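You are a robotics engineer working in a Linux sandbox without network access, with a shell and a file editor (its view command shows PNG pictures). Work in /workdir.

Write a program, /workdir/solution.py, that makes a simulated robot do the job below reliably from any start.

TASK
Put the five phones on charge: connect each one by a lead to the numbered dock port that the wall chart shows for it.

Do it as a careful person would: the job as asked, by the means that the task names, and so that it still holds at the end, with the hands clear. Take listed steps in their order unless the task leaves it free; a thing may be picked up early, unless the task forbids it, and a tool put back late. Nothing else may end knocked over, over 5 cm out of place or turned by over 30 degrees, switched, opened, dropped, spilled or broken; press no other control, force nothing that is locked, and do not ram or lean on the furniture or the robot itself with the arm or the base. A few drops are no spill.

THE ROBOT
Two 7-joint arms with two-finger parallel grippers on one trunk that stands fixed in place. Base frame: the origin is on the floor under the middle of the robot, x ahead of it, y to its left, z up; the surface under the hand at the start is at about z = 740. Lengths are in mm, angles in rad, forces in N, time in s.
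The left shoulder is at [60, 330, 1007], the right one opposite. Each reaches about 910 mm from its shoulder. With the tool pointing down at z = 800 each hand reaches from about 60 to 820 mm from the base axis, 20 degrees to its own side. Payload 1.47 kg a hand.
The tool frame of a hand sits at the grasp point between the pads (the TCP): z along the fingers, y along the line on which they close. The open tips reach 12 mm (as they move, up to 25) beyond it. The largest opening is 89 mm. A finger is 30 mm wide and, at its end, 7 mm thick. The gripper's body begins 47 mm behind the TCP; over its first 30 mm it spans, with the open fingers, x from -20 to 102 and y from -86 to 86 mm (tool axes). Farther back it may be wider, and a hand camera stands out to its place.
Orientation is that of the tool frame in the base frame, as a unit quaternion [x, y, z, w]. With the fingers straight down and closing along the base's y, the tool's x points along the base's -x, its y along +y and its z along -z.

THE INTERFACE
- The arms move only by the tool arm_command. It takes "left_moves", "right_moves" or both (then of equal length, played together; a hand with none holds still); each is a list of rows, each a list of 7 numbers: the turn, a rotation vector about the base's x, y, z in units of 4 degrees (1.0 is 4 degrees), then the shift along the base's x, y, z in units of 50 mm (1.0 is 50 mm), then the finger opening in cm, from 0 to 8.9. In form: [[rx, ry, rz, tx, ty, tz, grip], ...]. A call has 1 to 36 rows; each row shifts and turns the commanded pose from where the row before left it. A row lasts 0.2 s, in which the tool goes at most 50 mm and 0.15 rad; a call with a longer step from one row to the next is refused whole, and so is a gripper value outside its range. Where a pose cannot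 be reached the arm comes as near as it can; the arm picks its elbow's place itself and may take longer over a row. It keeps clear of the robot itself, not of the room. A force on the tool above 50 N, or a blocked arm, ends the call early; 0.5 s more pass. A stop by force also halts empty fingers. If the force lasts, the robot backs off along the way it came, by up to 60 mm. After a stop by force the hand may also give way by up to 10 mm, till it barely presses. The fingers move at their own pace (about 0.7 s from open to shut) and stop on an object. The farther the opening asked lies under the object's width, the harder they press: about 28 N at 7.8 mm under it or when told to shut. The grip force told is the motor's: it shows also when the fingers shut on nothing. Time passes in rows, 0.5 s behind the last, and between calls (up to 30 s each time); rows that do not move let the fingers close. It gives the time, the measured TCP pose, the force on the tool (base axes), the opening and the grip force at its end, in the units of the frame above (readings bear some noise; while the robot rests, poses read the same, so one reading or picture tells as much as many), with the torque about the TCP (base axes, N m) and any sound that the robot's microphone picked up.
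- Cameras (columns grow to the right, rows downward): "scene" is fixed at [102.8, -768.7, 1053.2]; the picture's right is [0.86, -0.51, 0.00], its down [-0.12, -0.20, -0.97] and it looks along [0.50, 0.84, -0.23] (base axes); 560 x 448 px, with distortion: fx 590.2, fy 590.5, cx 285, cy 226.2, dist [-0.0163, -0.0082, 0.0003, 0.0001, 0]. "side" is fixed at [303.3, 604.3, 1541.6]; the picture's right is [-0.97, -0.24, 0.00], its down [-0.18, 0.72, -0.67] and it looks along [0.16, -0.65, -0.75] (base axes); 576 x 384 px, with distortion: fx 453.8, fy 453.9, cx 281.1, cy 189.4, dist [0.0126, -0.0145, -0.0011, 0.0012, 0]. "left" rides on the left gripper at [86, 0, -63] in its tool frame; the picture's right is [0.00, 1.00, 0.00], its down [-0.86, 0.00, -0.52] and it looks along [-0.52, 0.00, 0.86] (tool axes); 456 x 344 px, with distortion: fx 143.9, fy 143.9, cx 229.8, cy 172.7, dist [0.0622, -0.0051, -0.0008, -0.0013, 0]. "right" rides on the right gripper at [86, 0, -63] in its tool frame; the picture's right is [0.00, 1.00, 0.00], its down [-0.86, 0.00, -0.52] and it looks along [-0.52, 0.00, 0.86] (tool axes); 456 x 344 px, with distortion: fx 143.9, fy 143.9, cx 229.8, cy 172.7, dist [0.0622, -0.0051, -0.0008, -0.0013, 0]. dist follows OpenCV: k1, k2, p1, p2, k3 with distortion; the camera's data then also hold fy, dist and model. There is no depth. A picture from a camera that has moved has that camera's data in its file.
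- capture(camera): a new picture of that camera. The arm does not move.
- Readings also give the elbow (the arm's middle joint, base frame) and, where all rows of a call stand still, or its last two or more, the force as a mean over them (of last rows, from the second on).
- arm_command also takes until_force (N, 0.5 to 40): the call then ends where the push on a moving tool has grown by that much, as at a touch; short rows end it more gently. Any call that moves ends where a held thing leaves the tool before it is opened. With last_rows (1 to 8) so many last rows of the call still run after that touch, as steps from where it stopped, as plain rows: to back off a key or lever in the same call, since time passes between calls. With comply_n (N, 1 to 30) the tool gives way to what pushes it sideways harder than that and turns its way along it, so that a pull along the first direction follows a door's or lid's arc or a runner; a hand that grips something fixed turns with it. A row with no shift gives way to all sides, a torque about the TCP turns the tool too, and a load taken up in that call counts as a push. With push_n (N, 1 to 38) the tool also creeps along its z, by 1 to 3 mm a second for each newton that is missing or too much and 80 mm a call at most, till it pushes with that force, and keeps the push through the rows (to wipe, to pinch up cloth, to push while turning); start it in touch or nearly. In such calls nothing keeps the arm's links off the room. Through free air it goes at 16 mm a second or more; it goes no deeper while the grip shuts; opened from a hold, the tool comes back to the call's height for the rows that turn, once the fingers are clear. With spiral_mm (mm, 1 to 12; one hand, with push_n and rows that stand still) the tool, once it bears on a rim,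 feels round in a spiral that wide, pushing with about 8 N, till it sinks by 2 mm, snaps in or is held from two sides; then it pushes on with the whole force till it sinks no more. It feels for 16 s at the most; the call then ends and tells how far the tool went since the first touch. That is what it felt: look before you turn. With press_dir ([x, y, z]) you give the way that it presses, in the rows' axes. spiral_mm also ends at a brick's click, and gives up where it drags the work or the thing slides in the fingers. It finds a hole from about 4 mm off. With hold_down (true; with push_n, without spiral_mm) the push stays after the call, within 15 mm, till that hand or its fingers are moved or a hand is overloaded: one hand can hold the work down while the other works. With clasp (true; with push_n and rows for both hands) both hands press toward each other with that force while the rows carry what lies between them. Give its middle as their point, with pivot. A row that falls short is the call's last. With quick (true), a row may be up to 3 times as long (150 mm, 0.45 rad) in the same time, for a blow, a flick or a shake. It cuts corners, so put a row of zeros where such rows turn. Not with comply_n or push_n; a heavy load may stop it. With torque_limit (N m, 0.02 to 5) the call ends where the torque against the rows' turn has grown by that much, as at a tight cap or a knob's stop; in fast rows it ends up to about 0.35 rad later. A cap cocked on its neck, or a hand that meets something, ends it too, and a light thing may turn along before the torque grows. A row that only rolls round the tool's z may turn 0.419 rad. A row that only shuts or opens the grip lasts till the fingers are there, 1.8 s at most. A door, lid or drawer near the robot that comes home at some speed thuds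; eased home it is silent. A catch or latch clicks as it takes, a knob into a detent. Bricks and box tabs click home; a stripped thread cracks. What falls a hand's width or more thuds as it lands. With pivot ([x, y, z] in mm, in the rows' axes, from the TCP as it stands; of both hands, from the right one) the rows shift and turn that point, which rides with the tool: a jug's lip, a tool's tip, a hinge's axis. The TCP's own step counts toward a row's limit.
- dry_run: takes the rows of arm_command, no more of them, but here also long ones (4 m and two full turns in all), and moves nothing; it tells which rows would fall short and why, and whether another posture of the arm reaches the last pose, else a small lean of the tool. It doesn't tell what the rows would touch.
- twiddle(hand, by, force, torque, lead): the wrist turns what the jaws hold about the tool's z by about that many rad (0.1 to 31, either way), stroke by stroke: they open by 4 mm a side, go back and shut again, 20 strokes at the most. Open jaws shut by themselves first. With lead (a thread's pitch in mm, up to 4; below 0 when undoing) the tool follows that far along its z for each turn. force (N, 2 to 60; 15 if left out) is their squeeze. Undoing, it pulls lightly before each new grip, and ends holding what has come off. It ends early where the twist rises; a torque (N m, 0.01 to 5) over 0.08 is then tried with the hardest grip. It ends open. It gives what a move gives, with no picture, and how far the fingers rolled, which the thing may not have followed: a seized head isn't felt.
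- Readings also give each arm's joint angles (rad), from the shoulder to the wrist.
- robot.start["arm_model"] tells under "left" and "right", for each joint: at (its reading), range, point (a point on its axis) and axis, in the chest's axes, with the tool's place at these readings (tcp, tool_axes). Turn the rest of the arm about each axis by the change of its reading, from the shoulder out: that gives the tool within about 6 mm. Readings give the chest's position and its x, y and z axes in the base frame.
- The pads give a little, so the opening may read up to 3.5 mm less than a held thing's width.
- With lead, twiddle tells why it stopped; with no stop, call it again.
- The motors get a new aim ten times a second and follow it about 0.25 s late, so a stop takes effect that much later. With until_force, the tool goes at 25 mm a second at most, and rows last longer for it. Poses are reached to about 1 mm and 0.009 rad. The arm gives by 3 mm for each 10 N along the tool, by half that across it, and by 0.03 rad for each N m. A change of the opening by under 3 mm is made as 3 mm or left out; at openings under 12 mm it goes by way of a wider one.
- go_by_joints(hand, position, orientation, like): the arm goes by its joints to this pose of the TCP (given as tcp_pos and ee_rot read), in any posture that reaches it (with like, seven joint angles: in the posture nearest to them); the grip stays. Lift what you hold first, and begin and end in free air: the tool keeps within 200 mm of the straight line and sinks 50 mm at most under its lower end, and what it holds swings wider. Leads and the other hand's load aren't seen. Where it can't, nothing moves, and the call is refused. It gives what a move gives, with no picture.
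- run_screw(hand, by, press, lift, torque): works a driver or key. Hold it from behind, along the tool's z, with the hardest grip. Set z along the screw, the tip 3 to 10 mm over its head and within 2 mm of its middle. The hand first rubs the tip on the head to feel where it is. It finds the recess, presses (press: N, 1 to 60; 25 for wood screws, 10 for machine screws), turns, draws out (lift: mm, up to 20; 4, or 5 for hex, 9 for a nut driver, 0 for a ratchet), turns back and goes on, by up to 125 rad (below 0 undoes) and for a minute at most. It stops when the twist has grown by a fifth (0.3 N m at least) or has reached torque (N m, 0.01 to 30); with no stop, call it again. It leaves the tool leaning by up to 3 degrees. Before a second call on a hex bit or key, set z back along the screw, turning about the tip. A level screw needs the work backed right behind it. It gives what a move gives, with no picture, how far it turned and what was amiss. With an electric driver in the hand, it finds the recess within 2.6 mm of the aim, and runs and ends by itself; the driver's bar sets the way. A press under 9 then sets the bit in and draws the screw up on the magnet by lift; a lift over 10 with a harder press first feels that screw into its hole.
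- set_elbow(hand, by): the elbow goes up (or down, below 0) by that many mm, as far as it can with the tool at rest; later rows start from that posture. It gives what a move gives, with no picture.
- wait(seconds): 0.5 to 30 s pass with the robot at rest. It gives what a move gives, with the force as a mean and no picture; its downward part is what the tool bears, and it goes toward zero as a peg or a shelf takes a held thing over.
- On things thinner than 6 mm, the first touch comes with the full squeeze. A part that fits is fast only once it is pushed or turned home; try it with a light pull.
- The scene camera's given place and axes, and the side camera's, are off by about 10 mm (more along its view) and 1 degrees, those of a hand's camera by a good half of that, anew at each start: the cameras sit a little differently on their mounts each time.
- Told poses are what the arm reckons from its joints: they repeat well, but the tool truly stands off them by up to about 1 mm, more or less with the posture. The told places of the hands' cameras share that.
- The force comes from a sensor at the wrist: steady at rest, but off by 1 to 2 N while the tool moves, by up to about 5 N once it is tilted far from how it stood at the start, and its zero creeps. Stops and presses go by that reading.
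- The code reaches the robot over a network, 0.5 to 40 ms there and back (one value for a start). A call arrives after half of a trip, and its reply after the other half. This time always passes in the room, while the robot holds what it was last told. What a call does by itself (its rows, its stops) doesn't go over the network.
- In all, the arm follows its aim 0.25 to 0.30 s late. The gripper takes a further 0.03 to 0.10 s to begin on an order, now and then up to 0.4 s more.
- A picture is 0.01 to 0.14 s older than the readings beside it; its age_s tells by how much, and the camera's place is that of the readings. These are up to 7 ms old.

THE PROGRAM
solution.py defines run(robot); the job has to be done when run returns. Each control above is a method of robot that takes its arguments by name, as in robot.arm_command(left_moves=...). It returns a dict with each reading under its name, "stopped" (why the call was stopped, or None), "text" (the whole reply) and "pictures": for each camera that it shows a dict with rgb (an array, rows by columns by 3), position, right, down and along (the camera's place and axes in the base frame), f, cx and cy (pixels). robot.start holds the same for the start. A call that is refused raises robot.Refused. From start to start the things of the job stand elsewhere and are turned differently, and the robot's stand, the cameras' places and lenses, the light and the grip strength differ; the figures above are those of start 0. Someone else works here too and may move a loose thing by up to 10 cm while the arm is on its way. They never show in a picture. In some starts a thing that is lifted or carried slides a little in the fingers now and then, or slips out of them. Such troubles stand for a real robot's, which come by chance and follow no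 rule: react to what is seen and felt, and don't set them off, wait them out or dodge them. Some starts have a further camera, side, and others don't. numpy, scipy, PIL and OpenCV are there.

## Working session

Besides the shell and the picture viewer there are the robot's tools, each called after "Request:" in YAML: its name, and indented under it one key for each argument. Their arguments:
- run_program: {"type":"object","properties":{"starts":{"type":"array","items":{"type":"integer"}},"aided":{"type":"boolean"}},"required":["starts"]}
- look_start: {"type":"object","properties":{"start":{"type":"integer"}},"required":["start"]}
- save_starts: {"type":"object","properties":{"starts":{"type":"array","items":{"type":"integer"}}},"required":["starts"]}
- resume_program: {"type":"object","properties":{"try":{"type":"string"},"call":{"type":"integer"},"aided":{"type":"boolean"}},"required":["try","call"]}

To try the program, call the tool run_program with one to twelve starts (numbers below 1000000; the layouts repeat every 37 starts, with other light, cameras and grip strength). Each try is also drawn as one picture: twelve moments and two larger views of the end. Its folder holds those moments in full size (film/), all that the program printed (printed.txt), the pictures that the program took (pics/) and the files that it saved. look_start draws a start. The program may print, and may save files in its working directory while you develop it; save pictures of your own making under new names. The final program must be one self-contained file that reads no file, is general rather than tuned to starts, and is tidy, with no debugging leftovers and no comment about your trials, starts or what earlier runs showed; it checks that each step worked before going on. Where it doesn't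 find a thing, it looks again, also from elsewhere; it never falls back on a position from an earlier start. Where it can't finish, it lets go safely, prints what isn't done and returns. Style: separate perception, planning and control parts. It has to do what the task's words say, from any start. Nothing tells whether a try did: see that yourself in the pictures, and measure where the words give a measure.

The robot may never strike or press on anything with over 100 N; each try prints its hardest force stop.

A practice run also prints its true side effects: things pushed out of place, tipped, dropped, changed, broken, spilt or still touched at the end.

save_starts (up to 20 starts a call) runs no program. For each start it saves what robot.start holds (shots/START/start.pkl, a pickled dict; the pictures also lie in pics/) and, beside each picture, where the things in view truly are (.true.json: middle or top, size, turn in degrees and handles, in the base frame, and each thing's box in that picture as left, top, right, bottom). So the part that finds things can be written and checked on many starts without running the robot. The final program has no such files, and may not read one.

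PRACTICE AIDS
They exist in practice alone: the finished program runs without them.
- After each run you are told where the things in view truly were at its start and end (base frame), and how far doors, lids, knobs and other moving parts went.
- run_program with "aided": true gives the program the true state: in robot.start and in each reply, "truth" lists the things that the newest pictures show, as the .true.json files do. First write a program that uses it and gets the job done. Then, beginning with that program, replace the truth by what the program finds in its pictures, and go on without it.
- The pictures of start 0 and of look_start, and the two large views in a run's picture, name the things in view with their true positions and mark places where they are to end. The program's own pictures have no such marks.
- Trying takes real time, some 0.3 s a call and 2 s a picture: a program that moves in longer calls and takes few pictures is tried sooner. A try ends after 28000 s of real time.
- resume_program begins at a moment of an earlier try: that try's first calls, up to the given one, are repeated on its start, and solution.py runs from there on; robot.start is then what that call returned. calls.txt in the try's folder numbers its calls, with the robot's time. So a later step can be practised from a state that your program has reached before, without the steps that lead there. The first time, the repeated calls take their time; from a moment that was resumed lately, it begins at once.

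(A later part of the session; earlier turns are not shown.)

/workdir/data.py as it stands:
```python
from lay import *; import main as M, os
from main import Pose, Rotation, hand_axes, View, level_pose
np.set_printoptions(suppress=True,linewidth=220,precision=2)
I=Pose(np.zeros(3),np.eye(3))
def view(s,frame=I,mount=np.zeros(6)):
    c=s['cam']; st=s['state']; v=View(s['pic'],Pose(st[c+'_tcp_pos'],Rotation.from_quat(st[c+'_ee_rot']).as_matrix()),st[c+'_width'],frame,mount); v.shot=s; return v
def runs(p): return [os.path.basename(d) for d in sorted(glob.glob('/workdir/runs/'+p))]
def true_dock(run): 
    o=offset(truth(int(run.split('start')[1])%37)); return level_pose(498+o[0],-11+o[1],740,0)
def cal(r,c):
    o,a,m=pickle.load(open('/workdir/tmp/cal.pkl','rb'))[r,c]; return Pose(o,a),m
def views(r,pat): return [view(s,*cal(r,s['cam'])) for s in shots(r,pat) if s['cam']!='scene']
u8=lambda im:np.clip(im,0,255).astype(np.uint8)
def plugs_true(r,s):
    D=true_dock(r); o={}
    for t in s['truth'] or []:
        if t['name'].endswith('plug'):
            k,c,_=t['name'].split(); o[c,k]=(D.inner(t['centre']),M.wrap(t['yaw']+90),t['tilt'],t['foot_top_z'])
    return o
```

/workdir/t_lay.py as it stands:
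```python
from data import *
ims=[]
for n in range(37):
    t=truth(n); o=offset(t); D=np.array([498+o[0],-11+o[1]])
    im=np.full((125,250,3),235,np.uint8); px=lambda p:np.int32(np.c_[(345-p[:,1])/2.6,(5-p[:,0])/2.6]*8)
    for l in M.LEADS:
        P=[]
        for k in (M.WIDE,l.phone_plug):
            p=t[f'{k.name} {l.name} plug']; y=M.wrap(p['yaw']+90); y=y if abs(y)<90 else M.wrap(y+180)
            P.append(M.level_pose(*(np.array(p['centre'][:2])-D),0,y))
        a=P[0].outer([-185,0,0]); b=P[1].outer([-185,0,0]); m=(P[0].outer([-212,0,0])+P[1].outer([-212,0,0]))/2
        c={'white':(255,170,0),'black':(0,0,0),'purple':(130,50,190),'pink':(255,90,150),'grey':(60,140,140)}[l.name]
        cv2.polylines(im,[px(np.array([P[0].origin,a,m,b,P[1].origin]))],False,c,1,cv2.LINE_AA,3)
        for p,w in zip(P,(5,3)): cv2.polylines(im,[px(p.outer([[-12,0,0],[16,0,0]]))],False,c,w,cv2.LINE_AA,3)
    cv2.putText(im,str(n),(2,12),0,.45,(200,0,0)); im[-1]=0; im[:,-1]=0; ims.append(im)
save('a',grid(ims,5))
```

```bash
cd /workdir && python t_lay.py && python sm.py '013_start*' && python sm.py '015_start2[14]'
```

```text
== 013_start0

whW [-68 312] I [-76.5 281.2] 5 0.95 err [1 0.1] 0  RELAY [-76.5 281.2] to [-68 312] by True [-81.4 280.8] rest 0.2 w 16.1 c 0
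puW [-68 104] I [-79.9 36.2] -21 0.76 err [0.9 0.6] 0  RELAY [-79.9 36.2] to [-68 96] by True [-84.6 38] rest 0.3 w 16.1 c 0
whS  I [-71.9 228.5] -3 0.92 err [0.5 -0.1] 0  GRIP rest 1.0 w 12.4 c 0 SEATED (0, 0) [5.5 1 0.3]
blW [-68 208] I [-71.7 181.4] -17 0.79 err [0.4 0.1] 0  RELAY [-71.7 181.4] to [-68 208] by True [-76.5 182.9] rest 0.7 w 16.1 c 0
blS  I [-91.2 131.7] -21 0.77 err [0.1 -0.3] 1  GRIP rest 0.8 w 12.4 c 0 SEATED (0, 0) [6.6 0.5 0.3]
puS  I [-98.3 -14.8] -21 0.74 err [-0.5 -0] 0  GRIP rest 0.9 w 12.4 c 0 SEATED (0, 0) [6.9 0.4 0.4]
piW [-68 0] I [-50.9 -64.9] 3 0.86 err [0.2 0.3] 0  RELAY [-50.9 -64.9] to [-68 0] by True [-55.9 -65.2] rest 0.7 w 16.1 c 0
piS  I [-47.4 -119.4] 3 0.86 err [-0.1 0.8] 0  GRIP rest 0.8 w 12.4 c 0 SEATED (0, 0) [6.9 0 0.2]
grW [-68 -104] I [-115.5 -142.2] -1 0.72 err [1 0.5] 0  RELAY [-115.5 -142.2] to [-68 -104] by True [-120.5 -142.1] rest 0.8 w 16.1 c 0
grR  I [-113 -196.4] -1 0.55 err [0.6 0.7] 0  GRIP rest 0.9 w 9.2 c 0 SEATED (0, 0) [14.8 -0.1 0.3]
piW  I [-61.5 2.9] 10 0.88 err [-0.2 0.6] 0  GRIP rest 1.3 w 16.1 c 0 SEATED (0, 0) [7.9 0.3]
grW  I [-60 -99.7] 6 0.82 err [0.5 1] -1  GRIP rest 1.2 w 16.1 c 0 SEATED (0, 0) [8.5 0 0.6]
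blW  I [-61.8 211.2] -17 0.77 err [1.3 0.7] 0  GRIP rest 0.3 w 16.1 c 0 SEATED (0, 0) [7.5 0.2 0.7]
puW  I [-59.9 100.6] 0 0.57 err [0.8 0.8] -1  RELAY [-59.9 100.6] to [-88 116] by False [-96.8 100.7] rest 3.3 w 1.2 c 5
puW  I [-85.3 125.4] 19 0.66 err [3.6 0.8] 0  RELAY [-85.3 125.4] to [-98 116] by False [-159.6 93.8] rest 0.9 w 2.1 c 0
whW  I [-103.2 222.1] 60 0.94 err [1.4 -0.1] 1  GRIP rest 0.9 w 16.1 c 0 SEATED (0, 0) [5.6 0.5 0.6]
puW  I [-92.7 135.9] 19 0.8 err [1.9 0.8] -1  RELAY [-92.7 135.9] to [-88 140] by False [-149.5 113.7] rest 1.1 w 2.3 c 7
puW  I [-83.3 149.9] 14 0.8 err [1.2 0.2] -1  RELAY [-83.3 149.9] to [-88 140] by True [-88.2 148.6] rest 4.0 w 16.1 c 21
puW  I [-84.5 142] 14 0.77 err [2.3 -0.2] 0  RELAY [-84.5 142] to [-88 140] by True [-89.4 140.8] rest 0.4 w 16.1 c 26
puW  I [-83.6 141.4] 16 0.73 err [2.6 0.3] -1  RELAY [-83.6 141.4] to [-88 140] by False [-119.1 131.1] rest 1.1 w 2.8 c 0
puW  I [-84.2 144.1] 11 0.74 err [2.2 0.9] 0  RELAY [-84.2 144.1] to [-88 140] by True [-89.1 143.1] rest 0.6 w 16.1 c 27
puW  I [-84 141.6] 11 0.71 err [2.9 0.3] 0  RELAY [-84 141.6] to [-88 140] by True [-88.9 140.6] rest 4.5 w 16.1 c 26
Not done: .
REAL 712 cpu 15
== 013_start11

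whW [-68 312] I [-113.9 281.9] -18 0.9 err [1.3 0.9] 0  RELAY [-113.9 281.9] to [-68 312] by True [-118.7 283.4] rest 0.9 w 16.0 c 0
blW [-68 208] I [-71.4 149.3] 9 0.82 err [0 0.1] -1  RELAY [-71.4 149.3] to [-68 208] by True [-76.3 148.5] rest 1.0 w 16.0 c 0
whS  I [-126.1 228.6] -5 0.87 err [0.7 0.9] 0  GRIP rest 1.0 w 12.4 c 0 SEATED (0, 0) [5.7 0.2 0.1]
blS  I [-63.1 95.8] 6 0.78 err [0.8 0.5] 0  GRIP rest 1.0 w 12.4 c 0 SEATED (0, 0) [6.3 -0.2 0.3]
puW [-68 104] I [-59 42.2] -8 0.75 err [0.6 0.3] 0  RELAY [-59 42.2] to [-68 104] by True [-64 42.9] rest 0.8 w 16.0 c 0
puS  I [-66.4 -11.5] -8 0.75 err [0.1 -0.1] 0  GRIP rest 0.9 w 12.4 c 0 SEATED (0, 0) [6.8 0.8 -0]
piW [-68 0] I [-67.6 -62.7] 21 0.82 err [0.3] 0  RELAY [-67.6 -62.7] to [-68 0] by True [-72.2 -64.5] rest 0.7 w 16.0 c 0
piS  I [-47.4 -112.4] 9 0.83 err [0.2 0.8] 0  GRIP rest 0.8 w 12.4 c 0 SEATED (0, 0) [7.1 0.3 0.1]
grW [-68 -104] I [-74 -207.9] 13 0.79 err [1.7 -0.1] 0  RELAY [-74 -207.9] to [-68 -104] by True [-78.8 -209] rest 0.5 w 16.0 c 0
grR  INSPECT False [-58.1 -259.5] 12 0.48 err [1.7 -0.5] -19  MISSING grR ?[ -56.3 -259.6    4.5]
piW  I [-64 2.5] 11 0.83 err [0.6 -0.3] 1  GRIP rest 0.3 w 16.0 c 0 SEATED (0, 0) [7 -0.1 0.5] MISSING grR ?[ -56.3 -259.6    4.5]
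grW  I [-65.5 -106] 20 0.77 err [0.3 0.3] 0  GRIP rest 0.6 w 16.0 c 0 SEATED (0, 0) [8 0.5 0.2] MISSING grR ?[ -53.3 -260.6    4.5]
blW  I [-63.8 209.7] 8 0.85 err [0.5 0.6] -1  GRIP rest 0.8 w 16.0 c 0 SEATED (0, 0) [7.9 -0 0.7] MISSING grR ?[ -53.3 -260.6    4.5]
puW  I [-62.4 107.3] 8 0.76 err [1.2 0.9] -1  RELAY [-62.4 107.3] to [-58 92] by False [-106.9 100.7] rest 0.9 w 2.7 c 5 MISSING grR ?[ -53.3 -260.6    4.5]
puW  I [-55.8 95] 2 0.8 err [0.4 0.4] 0  RELAY [-55.8 95] to [-98 112] by False [-104.7 92.5] rest 0.8 w 2.7 c 5 MISSING grR ?[ -53.3 -260.6    4.5]
whW  I [-66.4 313.9] 2 0.91 err [1 0.5] 0  GRIP rest 1.0 w 16.0 c 0 SEATED (0, 0) [7.4 0.1 1.2] MISSING grR ?[ -53.3 -260.6    4.5]
puW  I [-89.3 125.2] 20 0.55 err [1.2 0.8] 0  RELAY [-89.3 125.2] to [-98 104] by False [-123.9 112.2] rest 0.6 w 2.7 c 0 MISSING grR ?[ -53.3 -260.6    4.5]
puW  I [-87.6 115.9] 16 0.62 err [2.6 0.8] 1  RELAY [-87.6 115.9] to [-88 104] by False [-122.9 104.8] rest 0.7 w 2.7 c 0 MISSING grR ?[ -53.3 -260.6    4.5]
puW  I [-79.6 112.4] 11 0.53 err [1.4 0.8] 1  RELAY [-79.6 112.4] to [-98 100] by False [-115.7 104.5] rest 0.8 w 2.7 c 0 MISSING grR ?[ -53.3 -260.6    4.5]
puW  I [-87.3 113.3] 17 0.7 err [2.1 0.4] 1  RELAY [-87.3 113.3] to [-88 104] by False [-122.3 101.4] rest 0.8 w 2.7 c 0 MISSING grR ?[ -53.3 -260.6    4.5]
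puW  I [-79.6 112.6] 12 0.58 err [1.4 0.5] 1  RELAY [-79.6 112.6] to [-98 100] by False [-115.6 104.1] rest 0.8 w 2.7 c 0 MISSING grR ?[ -53.3 -260.6    4.5]
puW  I [-89.1 114.5] 19 0.7 err [2.9 -0.1] 0  RELAY [-89.1 114.5] to [-88 104] by False [-123.8 101.8] rest 0.9 w 2.7 c 0
Not done: .
Not done: .
REAL 627 cpu 15
== 013_start18

whW [-68 312] I [-71 272.9] -21 0.94 err [0.7 0.4] -1  RELAY [-71 272.9] to [-68 312] by True [-75.6 274.7] rest 0.3 w 16.0 c 0
whS  I [-90.4 222.5] -22 0.93 err [1.2 0.1] 0  GRIP rest 0.4 w 12.5 c 0 SEATED (0, 0) [7.3 0 0.4]
blW [-68 208] I [-75.8 137.5] 1 0.85 err [0.4 -0.4] 0  RELAY [-75.8 137.5] to [-68 208] by True [-80.8 137.4] rest 0.6 w 16.0 c 0
blS  INSPECT False [-75 84] 0 0.77 err [0.6 -0.9] 0  MISSING blS ?[-74.4  83.1   3.9]
puW [-68 104] I [-62.9 36.7] 1 0.84 err [0.5 0.3] 0  RELAY [-62.9 36.7] to [-68 116] by True [-67.9 36.7] rest 0.5 w 16.0 c 0 MISSING blS ?[-74.4  83.1   3.9]
puS  INSPECT False [-70.9 114] 7 EDGE 0.32 err [-6.6 -131.1] -9  MISSING blS ?[-74.4  83.1   3.9] puS ?[-61.5 -16.9   3.9]
piW [-68 0] I [-99.2 -79.1] 15 0.87 err [0.6 0.1] -1  RELAY [-99.2 -79.1] to [-68 16] by True [-104 -80.4] rest 0.5 w 16.0 c 0 MISSING blS ?[-74.4  83.1   3.9] puS ?[-61.5 -16.9   3.9]
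piS  I [-84.1 -130.8] -11 0.85 err [0.5 -0.1] 1  GRIP rest 0.7 w 12.5 c 0 SEATED (0, 0) [7.4 0.3] MISSING blS ?[-74.4  83.1   3.9] puS ?[-61.5 -16.9   3.9]
grW [-68 -104] I [-87.1 -180.6] 7 0.82 err [1.4 -0.5] 0  RELAY [-87.1 -180.6] to [-68 -104] by True [-92.1 -181.2] rest 0.6 w 16.0 c 0 MISSING blS ?[-74.4  83.1   3.9] puS ?[-61.5 -16.9   3.9]
grR  I [-77.4 -234.3] -3 0.79 err [2.7 -0.4] 0  GRIP rest 0.6 w 9.0 c 0 SEATED (0, 0) [12.1 0.1 0.1] MISSING blS ?[-74.4  83.1   3.9] puS ?[-61.5 -16.9   3.9]
piW  I [-65.5 18.5] 3 0.86 err [0.1 0.6] 0  GRIP rest 0.5 w 16.0 c 0 SEATED (0, 0) [7.6 -0.1 1] MISSING blS ?[-74.4  83.1   3.9] puS ?[-61.5 -16.9   3.9]
grW  I [-62.5 -100.8] 6 0.83 err [0.9 -0.3] 0  GRIP rest 0.6 w 16.0 c 0 SEATED (0, 0) [7.1 0.1 0.9] MISSING blS ?[-74.4  83.1   3.9] puS ?[-61.5 -16.9   3.9]
blW  INSPECT False [-70 207.7] 8 0.78 err [1.7 -0.9] 0  MISSING blW ?[-68.2 207.1   3.9]
blS  INSPECT False [-75.2 83.4] 0 0.71 err [0.8 -0.3] 0  MISSING blS ?[-74.4  83.1   3.9] blW ?[-68.2 207.1   3.9]
puS  INSPECT False [-71 114.1] 7 EDGE 0.29 err [-6.5 -131.3] -9  MISSING blS ?[-74.4  83.1   3.9] blW ?[-68.2 207.1   3.9] puS ?[-61.5 -16.9   3.9]
puW  I [-68.8 115.7] 9 0.84 err [0.5 0.3] 0  GRIP rest 0.3 w 16.0 c 0 SEATED (0, 0) [8 0.3 0.6] MISSING blS ?[-74.4  83.1   3.9] blW ?[-68.2 207.1   3.9] puS ?[-59.5 -13.9   3.9]
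whW  I [-66.6 314.4] -2 0.94 err [1.5 -0.3] 1  GRIP rest 0.4 w 16.0 c 0 SEATED (0, 0) [7.3 0.1 0.8] MISSING blS ?[-74.4  83.1   3.9] blW ?[-68.2 207.1   3.9] puS ?[-59.5 -13.9   3.9]
Not done: .
Not done: .
Not done: .
REAL 465 cpu 20
== 013_start3

whW [-68 312] I [-119.7 303.5] 24 0.95 err [2 0.3] 0  RELAY [-119.7 303.5] to [-68 312] by True [-124.3 301.5] rest 0.9 w 16.0 c 0
blW [-68 208] I [-95.2 156] -22 0.84 err [1.7 0.2] -1  RELAY [-95.2 156] to [-68 208] by True [-99.8 157.9] rest 0.8 w 16.0 c 0
whS  I [-75.8 260.8] 29 0.95 err [1.7 -0.2] 0  GRIP rest 0.9 w 12.4 c 0 SEATED (0, 0) [5.9 0.4 0.1]
blS  I [-115.8 106.6] -26 0.8 err [1 0.5] 0  GRIP rest 1.2 w 12.4 c 0 SEATED (0, 0) [6.9 0 -0.2]
puW [-68 104] I [-58.6 34] 13 0.74 err [1.7] 0  RELAY [-58.6 34] to [-68 104] by True [-63.5 32.9] rest 0.8 w 16.0 c 0
puS  I [-45.9 -18.3] 5 0.75 err [0.8 0.6] 0  GRIP rest 0.9 w 12.4 c 0 SEATED (0, 0) [7.6 0.1 0.2]
piW [-68 0] I [-63.1 -65.6] 15 0.89 err [0 1] 0  RELAY [-63.1 -65.6] to [-68 0] by True [-67.9 -66.8] rest 0.6 w 16.0 c 0
piS  I [-48.7 -117.1] 6 0.86 err [0.2 0.5] 1  GRIP rest 0.4 w 12.4 c 0 SEATED (0, 0) [7.1 -0.4 0.3]
grW [-68 -104] I [-76.9 -176.1] 19 0.85 err [-0.6 0.8] 0  RELAY [-76.9 -176.1] to [-68 -104] by True [-81.7 -177.7] rest 0.4 w 16.0 c 0
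grR  I [-56.2 -225.9] 3 0.81 err [1.3 0.2] 0  GRIP rest 0.5 w 8.8 c 0 SEATED (0, 0) [12.8 -0.2 0.1]
piW  I [-62.8 2] 10 0.89 err [0.9 1.2] 0  GRIP rest 0.5 w 16.0 c 0 SEATED (0, 0) [8.5 0.1 0.2]
grW  I [-62.3 -101.3] 9 0.83 err [-0.1 0.7] -1  GRIP rest 0.4 w 16.0 c 0 SEATED (0, 0) [9.6 -0.3 0.6]
blW  I [-21.5 193.9] -10 0.8 err [-0.8 -0.8] -2  RELAY [-21.5 193.9] to [-68 208] by False [-57.8 200.7] rest 0.9 w 5.6 c 0
blW  I [-67.8 209.2] -7 0.79 err [0.3 0.2] -1 [740.0, 750.0] GRIP rest 0.9 w 16.0 c 0 SEATED (0, 0) [7.3 0.4 0.7]
puW  I [-63.9 105.6] 12 0.71 err [1.4 0.5] 0  RELAY [-63.9 105.6] to [-88 116] by False [-100.1 97.7] rest 0.9 w 2.8 c 1
puW  I [-81.3 124.9] 15 0.6 err [4.9 0.3] 0  RELAY [-81.3 124.9] to [-88 116] by False [-116.9 114.9] rest 0.8 w 3.2 c 0
puW  I [-77.6 124.9] 12 0.55 err [1 0.4] 0  RELAY [-77.6 124.9] to [-108 108] by False [-113.7 116.7] rest 0.9 w 2.8 c 0
whW  INSPECT False [-69.9 311.5] 16 0.88 err [-123.7 -77.6] 71 
whW  I [-168.1 201.1] 87 0.94 err [1.7 -0.6] 0  GRIP rest 0.9 w 16.0 c 0 SEATED (0, 0) [6.2 0.2 0.7]
puW  I [-96.6 126] 27 0.82 err [1 0.1] 0  GRIP rest 1.1 w 16.0 c 0 SEATED (0, 0) [8.6 0.3 0.3]
REAL 679 cpu 15
== 015_start21

whW [-72 312] I [-133.5 189.2] -12 0.89 err [1.6 -0.7] 0  RELAY to [-72 312] rest 0.4 w 15.9 c 0
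whS  I [-143.3 133.9] -27 0.8 err [0.4 -0.5] -1  RELAY to [-132 181.9] CORD [-190.7 161.6] rest 0.5 w 2.7 c 5
whS  I [-135.1 159.4] -25 0.78 err [1 0.3] 0  RELAY to [-132 203.4] CORD [-191.2 188] rest 0.4 w 2.4 c 0
whS  I [-133.5 179.6] -21 0.85 err [0.5 -0.2] -1  RELAY to [-132 223.6] CORD [-199.5 205.5] rest 0.5 w 2.4 c 7
blW [-72 208] I [-69.7 201] 2 0.69 err [1.6 -1] 0  RELAY to [-72 208] rest 0.2 w 15.9 c 0
blS  I [-44.7 127.8] 15 0.7 err [0.3 -0.8] 0  GRIP rest 0.3 w 12.4 c 0 SEATED (0, 0) [5.5 0.2 1.2]
blW [-72 104] I [-69.3 208.4] 8 0.81 err [1.2 -0.5] -1  RELAY to [-112 96] rest 0.2 w 15.9 c 0
puW  I [-80.5 69.5] 32 0.82 err [0.8 -0.9] 0  RELAY to [-162 109.5] CORD [-122 43.5] rest 0.3 w 2.7 c 0
puW  I [-162.8 110.1] 23 0.74 err [1.1 -1.4] 0  RELAY to [-62 138.1] CORD [-196.9 95.6] rest 0.8 w 2.7 c 0
puW  I [-64.4 136.5] 16 0.73 err [0.1 -0.4] 1  GRIP rest 0.8 w 15.9 c 0 SEATED (0, 0) [8 0.5 0.4]
puS  I [-49.5 23.3] 21 0.74 err [-0.3 -1.2] 0  GRIP rest 0.9 w 12.7 c 0 SEATED (0, 0) [6.9 0.6 -0.5]
piW [-72 0] I [-47.7 35.1] -22 0.74 err [-0.6 -0.3] -2 [737.0, 766.0] RELAY to [-72 0] CORD [-103.7 59.3] rest 0.2 w 3.2 c 48
piS  I [-89.5 -110.5] -39 0.81 err [0.7 -1.1] 0  GRIP rest 0.1 w 12.4 c 0 SEATED (0, 0) [7 -0.9 -0]
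piW [-72 -104] I [-47.1 22.3] -32 0.8 err [0.4 -1.2] 0 [737.0, 762.0] RELAY to [-72 -17.7] CORD [-102.5 56.2] rest -0.1 w 2.7 c 63
piW [-72 -104] I [-46.9 15.8] -31 0.83 err [-0 -0.9] 0 [737.0, 762.0] RELAY to [-72 -24.2] CORD [-106.6 50.4] rest 0.1 w 3.5 c 58
grW  I [-113.3 -190.9] 29 0.73 err [-0 -1.1] 0  GRIP rest 0.3 w 15.9 c 0 SEATED (0, 0) [8.5 -0.7 0.4]
grR  I [-78.9 -231.7] -49 0.51 err [0.8 0.6] 0  GRIP rest 0.5 w 8.9 c 0 SEATED (0, 0) [14.1 -1 0.7]
blW  I [-167.2 137.1] -117 0.42 err [2.1 -0.1] 0 [738.0, 755.0] RELAY to [-122 109.1] rest 2.1 w 16.7 c 49
blW  I [-113.3 105.2] -50 0.82 err [1.5 -1.3] 0 [739.0, 752.0] GRIP rest 0.2 w 15.9 c 0 SEATED (0, 0) [6.4 -0.4]
whW  I [-76.8 308.6] 10 0.93 err [2 0.2] -1  GRIP rest 0.1 w 15.9 c 0 SEATED (0, 0) [7.9 -1.1 0.4]
whS  I [-75.6 167.4] 26 0.84 err [0.3 -0.5] -1  RELAY to [-102 211.4] CORD [-106.9 151.7] rest 3.0 w 3.5 c 117 !!#390 stopped in row 13 (left hand): the held thing left the tool; the comma
whS  I [-107.4 218] 39 0.92 err [1.2 -0.7] 0 [740.0, 750.0] GRIP rest 0.3 w 12.7 c 0 SEATED (0, 0) [9.7 -0.9 -0.7]
piW  I [-28.5 7] -25 0.31 err [1.8 -1.3] -1 [737.0, 759.0] RELAY to [-122 -77] CORD [-61.8 23.1] rest 0.2 w 2.4 c 32
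piW  !!#433 heard: pop I [-104.6 -72] -41 0.83 err [0.6 -0.6] 0 [740.0, 751.0] RELAY to [-82 -104] rest 3.5 w 15.9 c 86 PRESS 0.0 0.0 PRESS 4.25 12.4 PRESS 0.0 11.6
blW  I [-20.9 -72.8] -26 EDGE 0.95 err [-0.1 -1.4] -2 [740.0, 757.0] RELAY to [-72 -108] CORD [-85.7 -51] rest 1.3 w 3.2 c 84
blW  I [-20.5 -74.3] -26 EDGE 0.93 err [-0.7 -1.1] -2 [740.0, 756.0] RELAY to [-132 -104] CORD [-77.3 -53.1] rest 0.3 w 2.4 c 5
piW  I [-91.4 -89.2] -32 0.84 err [0.1 -0.6] 0 [740.0, 750.0] GRIP rest 0.3 w 16.5 c 0 SEATED (0, 1.4) [10.7 -0.7 -1.4]
blW  I [-20.7 -73.7] -21 EDGE 0.95 err [-0.7 -0.6] -91 [739.0, 759.0] RELAY to [-112 -100] CORD [-71.6 -60.2] rest 3.5 w 3.2 c 49
blW  I [-26.5 -74.3] -13 EDGE 0.95 err [-2.1 -0.1] -90 [739.0, 759.0] RELAY to [-122 -100] CORD [-70.7 -66.8] rest 0.2 w 2.4 c 62
blW  I [-20.7 -74] -12 EDGE 0.93 err [-1.7 -1.3] -90 [739.0, 759.0] RELAY to [-122 -96] CORD [-72.9 -66.5] rest 3.4 w 2.4 c 52
blW  I [-20.3 -72.8] -9 EDGE 0.93 err [-2.2 -0.5] -91 [739.0, 759.0] RELAY to [-112 -100] CORD [-72.8 -67] rest 3.3 w 2.4 c 52
blW  I [-20.1 -71.5] -9 EDGE 0.93 err [-2.4 -0.9] -90 [739.0, 759.0] RELAY to [-112 -100] CORD [-68.7 -66.2] rest 0.3 w 2.4 c 48
Not done: .
REAL 1786 cpu 33
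== 015_start24
 !!#2 left hand out of reach, approached as far as the arm can: row 9 (row 9
whS  I [-89.2 261.1] -13 0.88 err [0.1 0.7] -1  GRIP rest 1.1 w 12.4 c 0 SEATED (0, 0) [7.2 -0.1 -0.1]
blW [-72 208] I [-79.3 191.8] 17 0.86 err [1.5 0.4] -1  RELAY to [-72 208] rest 0.8 w 15.9 c 0
blS  I [-63.7 140.3] 17 0.78 err [1 0.2] -1  GRIP rest 0.8 w 12.4 c 0 SEATED (0, 0) [7.1 0.3 -0.3]
blW [-72 104] I [-66.5 211.9] 8 0.84 err [1.7 0.6] 0  RELAY to [-62 104] rest 1.0 w 15.9 c 0
piW  I [-123.1 77.7] 16 0.89 err [1.5 0.6] 0  GRIP rest 0.9 w 15.9 c 0 SEATED (0, 0) [7.9 0.2 0.7]
puW [-72 0] I [-42.6 42.8] 0 0.77 err [1.7 0.9] 0  RELAY to [-72 -48] rest 1.3 w 15.9 c 0
piS  I [-103.8 22.4] -44 0.86 err [0.4 0.9] 0  GRIP rest 1.1 w 12.4 c 0 SEATED (0, 0) [5.9 0.1 -0.1]
puW [-72 -104] I [-65 -48.9] -27 0.79 err [0.8 1.1] -1 [740.0, 750.0] RELAY to [-72 -104] rest 1.2 w 15.9 c 0
puS  I [-38.3 -11.6] 7 0.79 err [1.4 0.2] 0  GRIP rest 1.4 w 12.4 c 0 SEATED (0, 0) [6.6 -0.1 0.1]
grW  I [-75.3 -147.5] -1 0.76 err [2.5 0.3] 0  GRIP rest 1.1 w 15.9 c 0 SEATED (0, 0) [6.8 -0.3 0.5]
grR  I [-70.3 -199.8] -35 0.62 err [2.3 1.1] -1  GRIP rest 1.3 w 9.2 c 0 SEATED (0, 0) [13.1 -0.2 -0.1]
puW  I [-28.2 -108.3] -30 0.81 err [0.3 0.2] 0 [738.0, 755.0] GRIP rest 1.2 w 15.9 c 0 PUSH rim (-2.8, 0) [-3.1 -1.7 -0.9]
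puW  I [-65.8 -210.7] -42 0.77 err [1.3 1.7] 0 [739.0, 755.0] GRIP rest 1.1 w 16.7 c 0 PUSH jammed (0, 2.8) [9.7 -0.4 -1.2] !!#393 heard: pop
puW  I [-44.7 -182.5] -23 0.82 err [1.3 1.9] -2 [737.0, 758.0] RELAY to [-72 -208] CORD [-78.2 -167] rest 2.8 w 2.7 c 0
blW  I [-52.3 93.4] -41 0.83 err [0.1 0.6] 0 [738.0, 757.0] GRIP rest 1.3 w 15.9 c 0 PUSH jammed (-1.4, 0.7) [9.7 -0.3 0.2]
blW  I [-58.7 -75.7] -42 0.67 err [0.3 0.9] 0 [737.0, 771.0] RELAY to [-162 -144] CORD [-87.6 -37.6] rest 1.2 w 2.7 c 0
blW  I [-132.9 -122.1] -61 EDGE 0.83 err [1 -0.5] 86 [740.0, 770.0] RELAY to [-132 -96] CORD [-148.6 -88.8] rest 1.2 w 2.7 c 0
whW  I [-75.9 315.8] -29 0.93 err [0.8 0.4] -1  GRIP rest 1.0 w 15.9 c 0 SEATED (0, 0) [7.8 -0.3 0.4]
puW  I [-45.2 -267.9] -39 0.84 err [1.5 2.1] 1 [739.0, 754.0] RELAY to [-72 -227.9] CORD [-73.8 -244.4] rest 1.0 w 2.7 c 0
puW  I [-80.5 -243.2] -39 0.83 err [0.8 1.8] 0 [739.0, 753.0] GRIP rest 1.1 w 16.7 c 0 PUSH rim (-2.8, 0) [-2.6 -2.6 -0.3]
puW  I [-69.4 -207.6] -24 0.78 err [1.4 1] 0 [739.0, 753.0] GRIP rest 1.2 w 16.5 c 0 PUSH rim (-2.8, 0) [-3.2 -2.6 -0.9]
blW  I [-141.3 -103.1] -34 0.49 err [0.8 1.5] 0 [739.0, 757.0] RELAY to [-162 -160] CORD [-180.1 -29.3] rest 1.1 w 2.4 c 1
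blW  I [-169.2 -112.2] -24 0.53 err [0.5 2.3] 35 [739.0, 760.0] RELAY to [-162 -152] CORD [-222 -71.2] rest 1.3 w 2.7 c 4
blW  INSPECT False [-195.2 -101.7] -20 EDGE 0.75 err [0.6 -0.4] 76 [739.0, 768.0]
puW  I [-64.6 -209.3] -26 0.78 err [1.2 1.7] 1 [739.0, 753.0] GRIP rest 1.3 w 16.7 c 0 PUSH rim (-2.8, 0) [-2.9 -1.6 -1.1]
puW  I [-53 -220.4] -19 0.77 err [2.1 0.9] 0 [739.0, 755.0] GRIP rest 1.2 w 15.9 c 0 PUSH rim (-2.8, 0) [-2.5 -2.3 -1.4]
puW  I [-51.2 -220.4] -19 0.78 err [1.3 0.6] 0 [739.0, 755.0] GRIP rest 1.1 w 15.9 c 0 PUSH rim (-2.8, 0) [-3 -3.3 -1]
blW  INSPECT False [-308.3 -69.3] -93 0.79 err [28.1 114.1] 129 [738.0, 766.0]
blW  INSPECT False [-307.9 -63.5] -96 0.75 err [27.9 115.6] 132 [738.0, 766.0]
blW  INSPECT False [-308.2 -66.7] -97 0.77 err [22.7 116] 133 [738.0, 766.0]
puW  I [-50.1 -220.5] -18 0.78 err [1.2 0.7] 0 [739.0, 754.0] GRIP rest 1.0 w 15.9 c 0 PUSH jammed (-2.8, 0) [-3.2 -1.8 -2.1]
puW  I [-50.4 -222.4] -19 0.79 err [1.1 1.6] 0 [739.0, 754.0] GRIP rest 1.0 w 16.5 c 0 PUSH rim (-2.8, 0) [-2.7 -1.8 1]
Not done: .
Not done: .
REAL 2808 cpu 52
```

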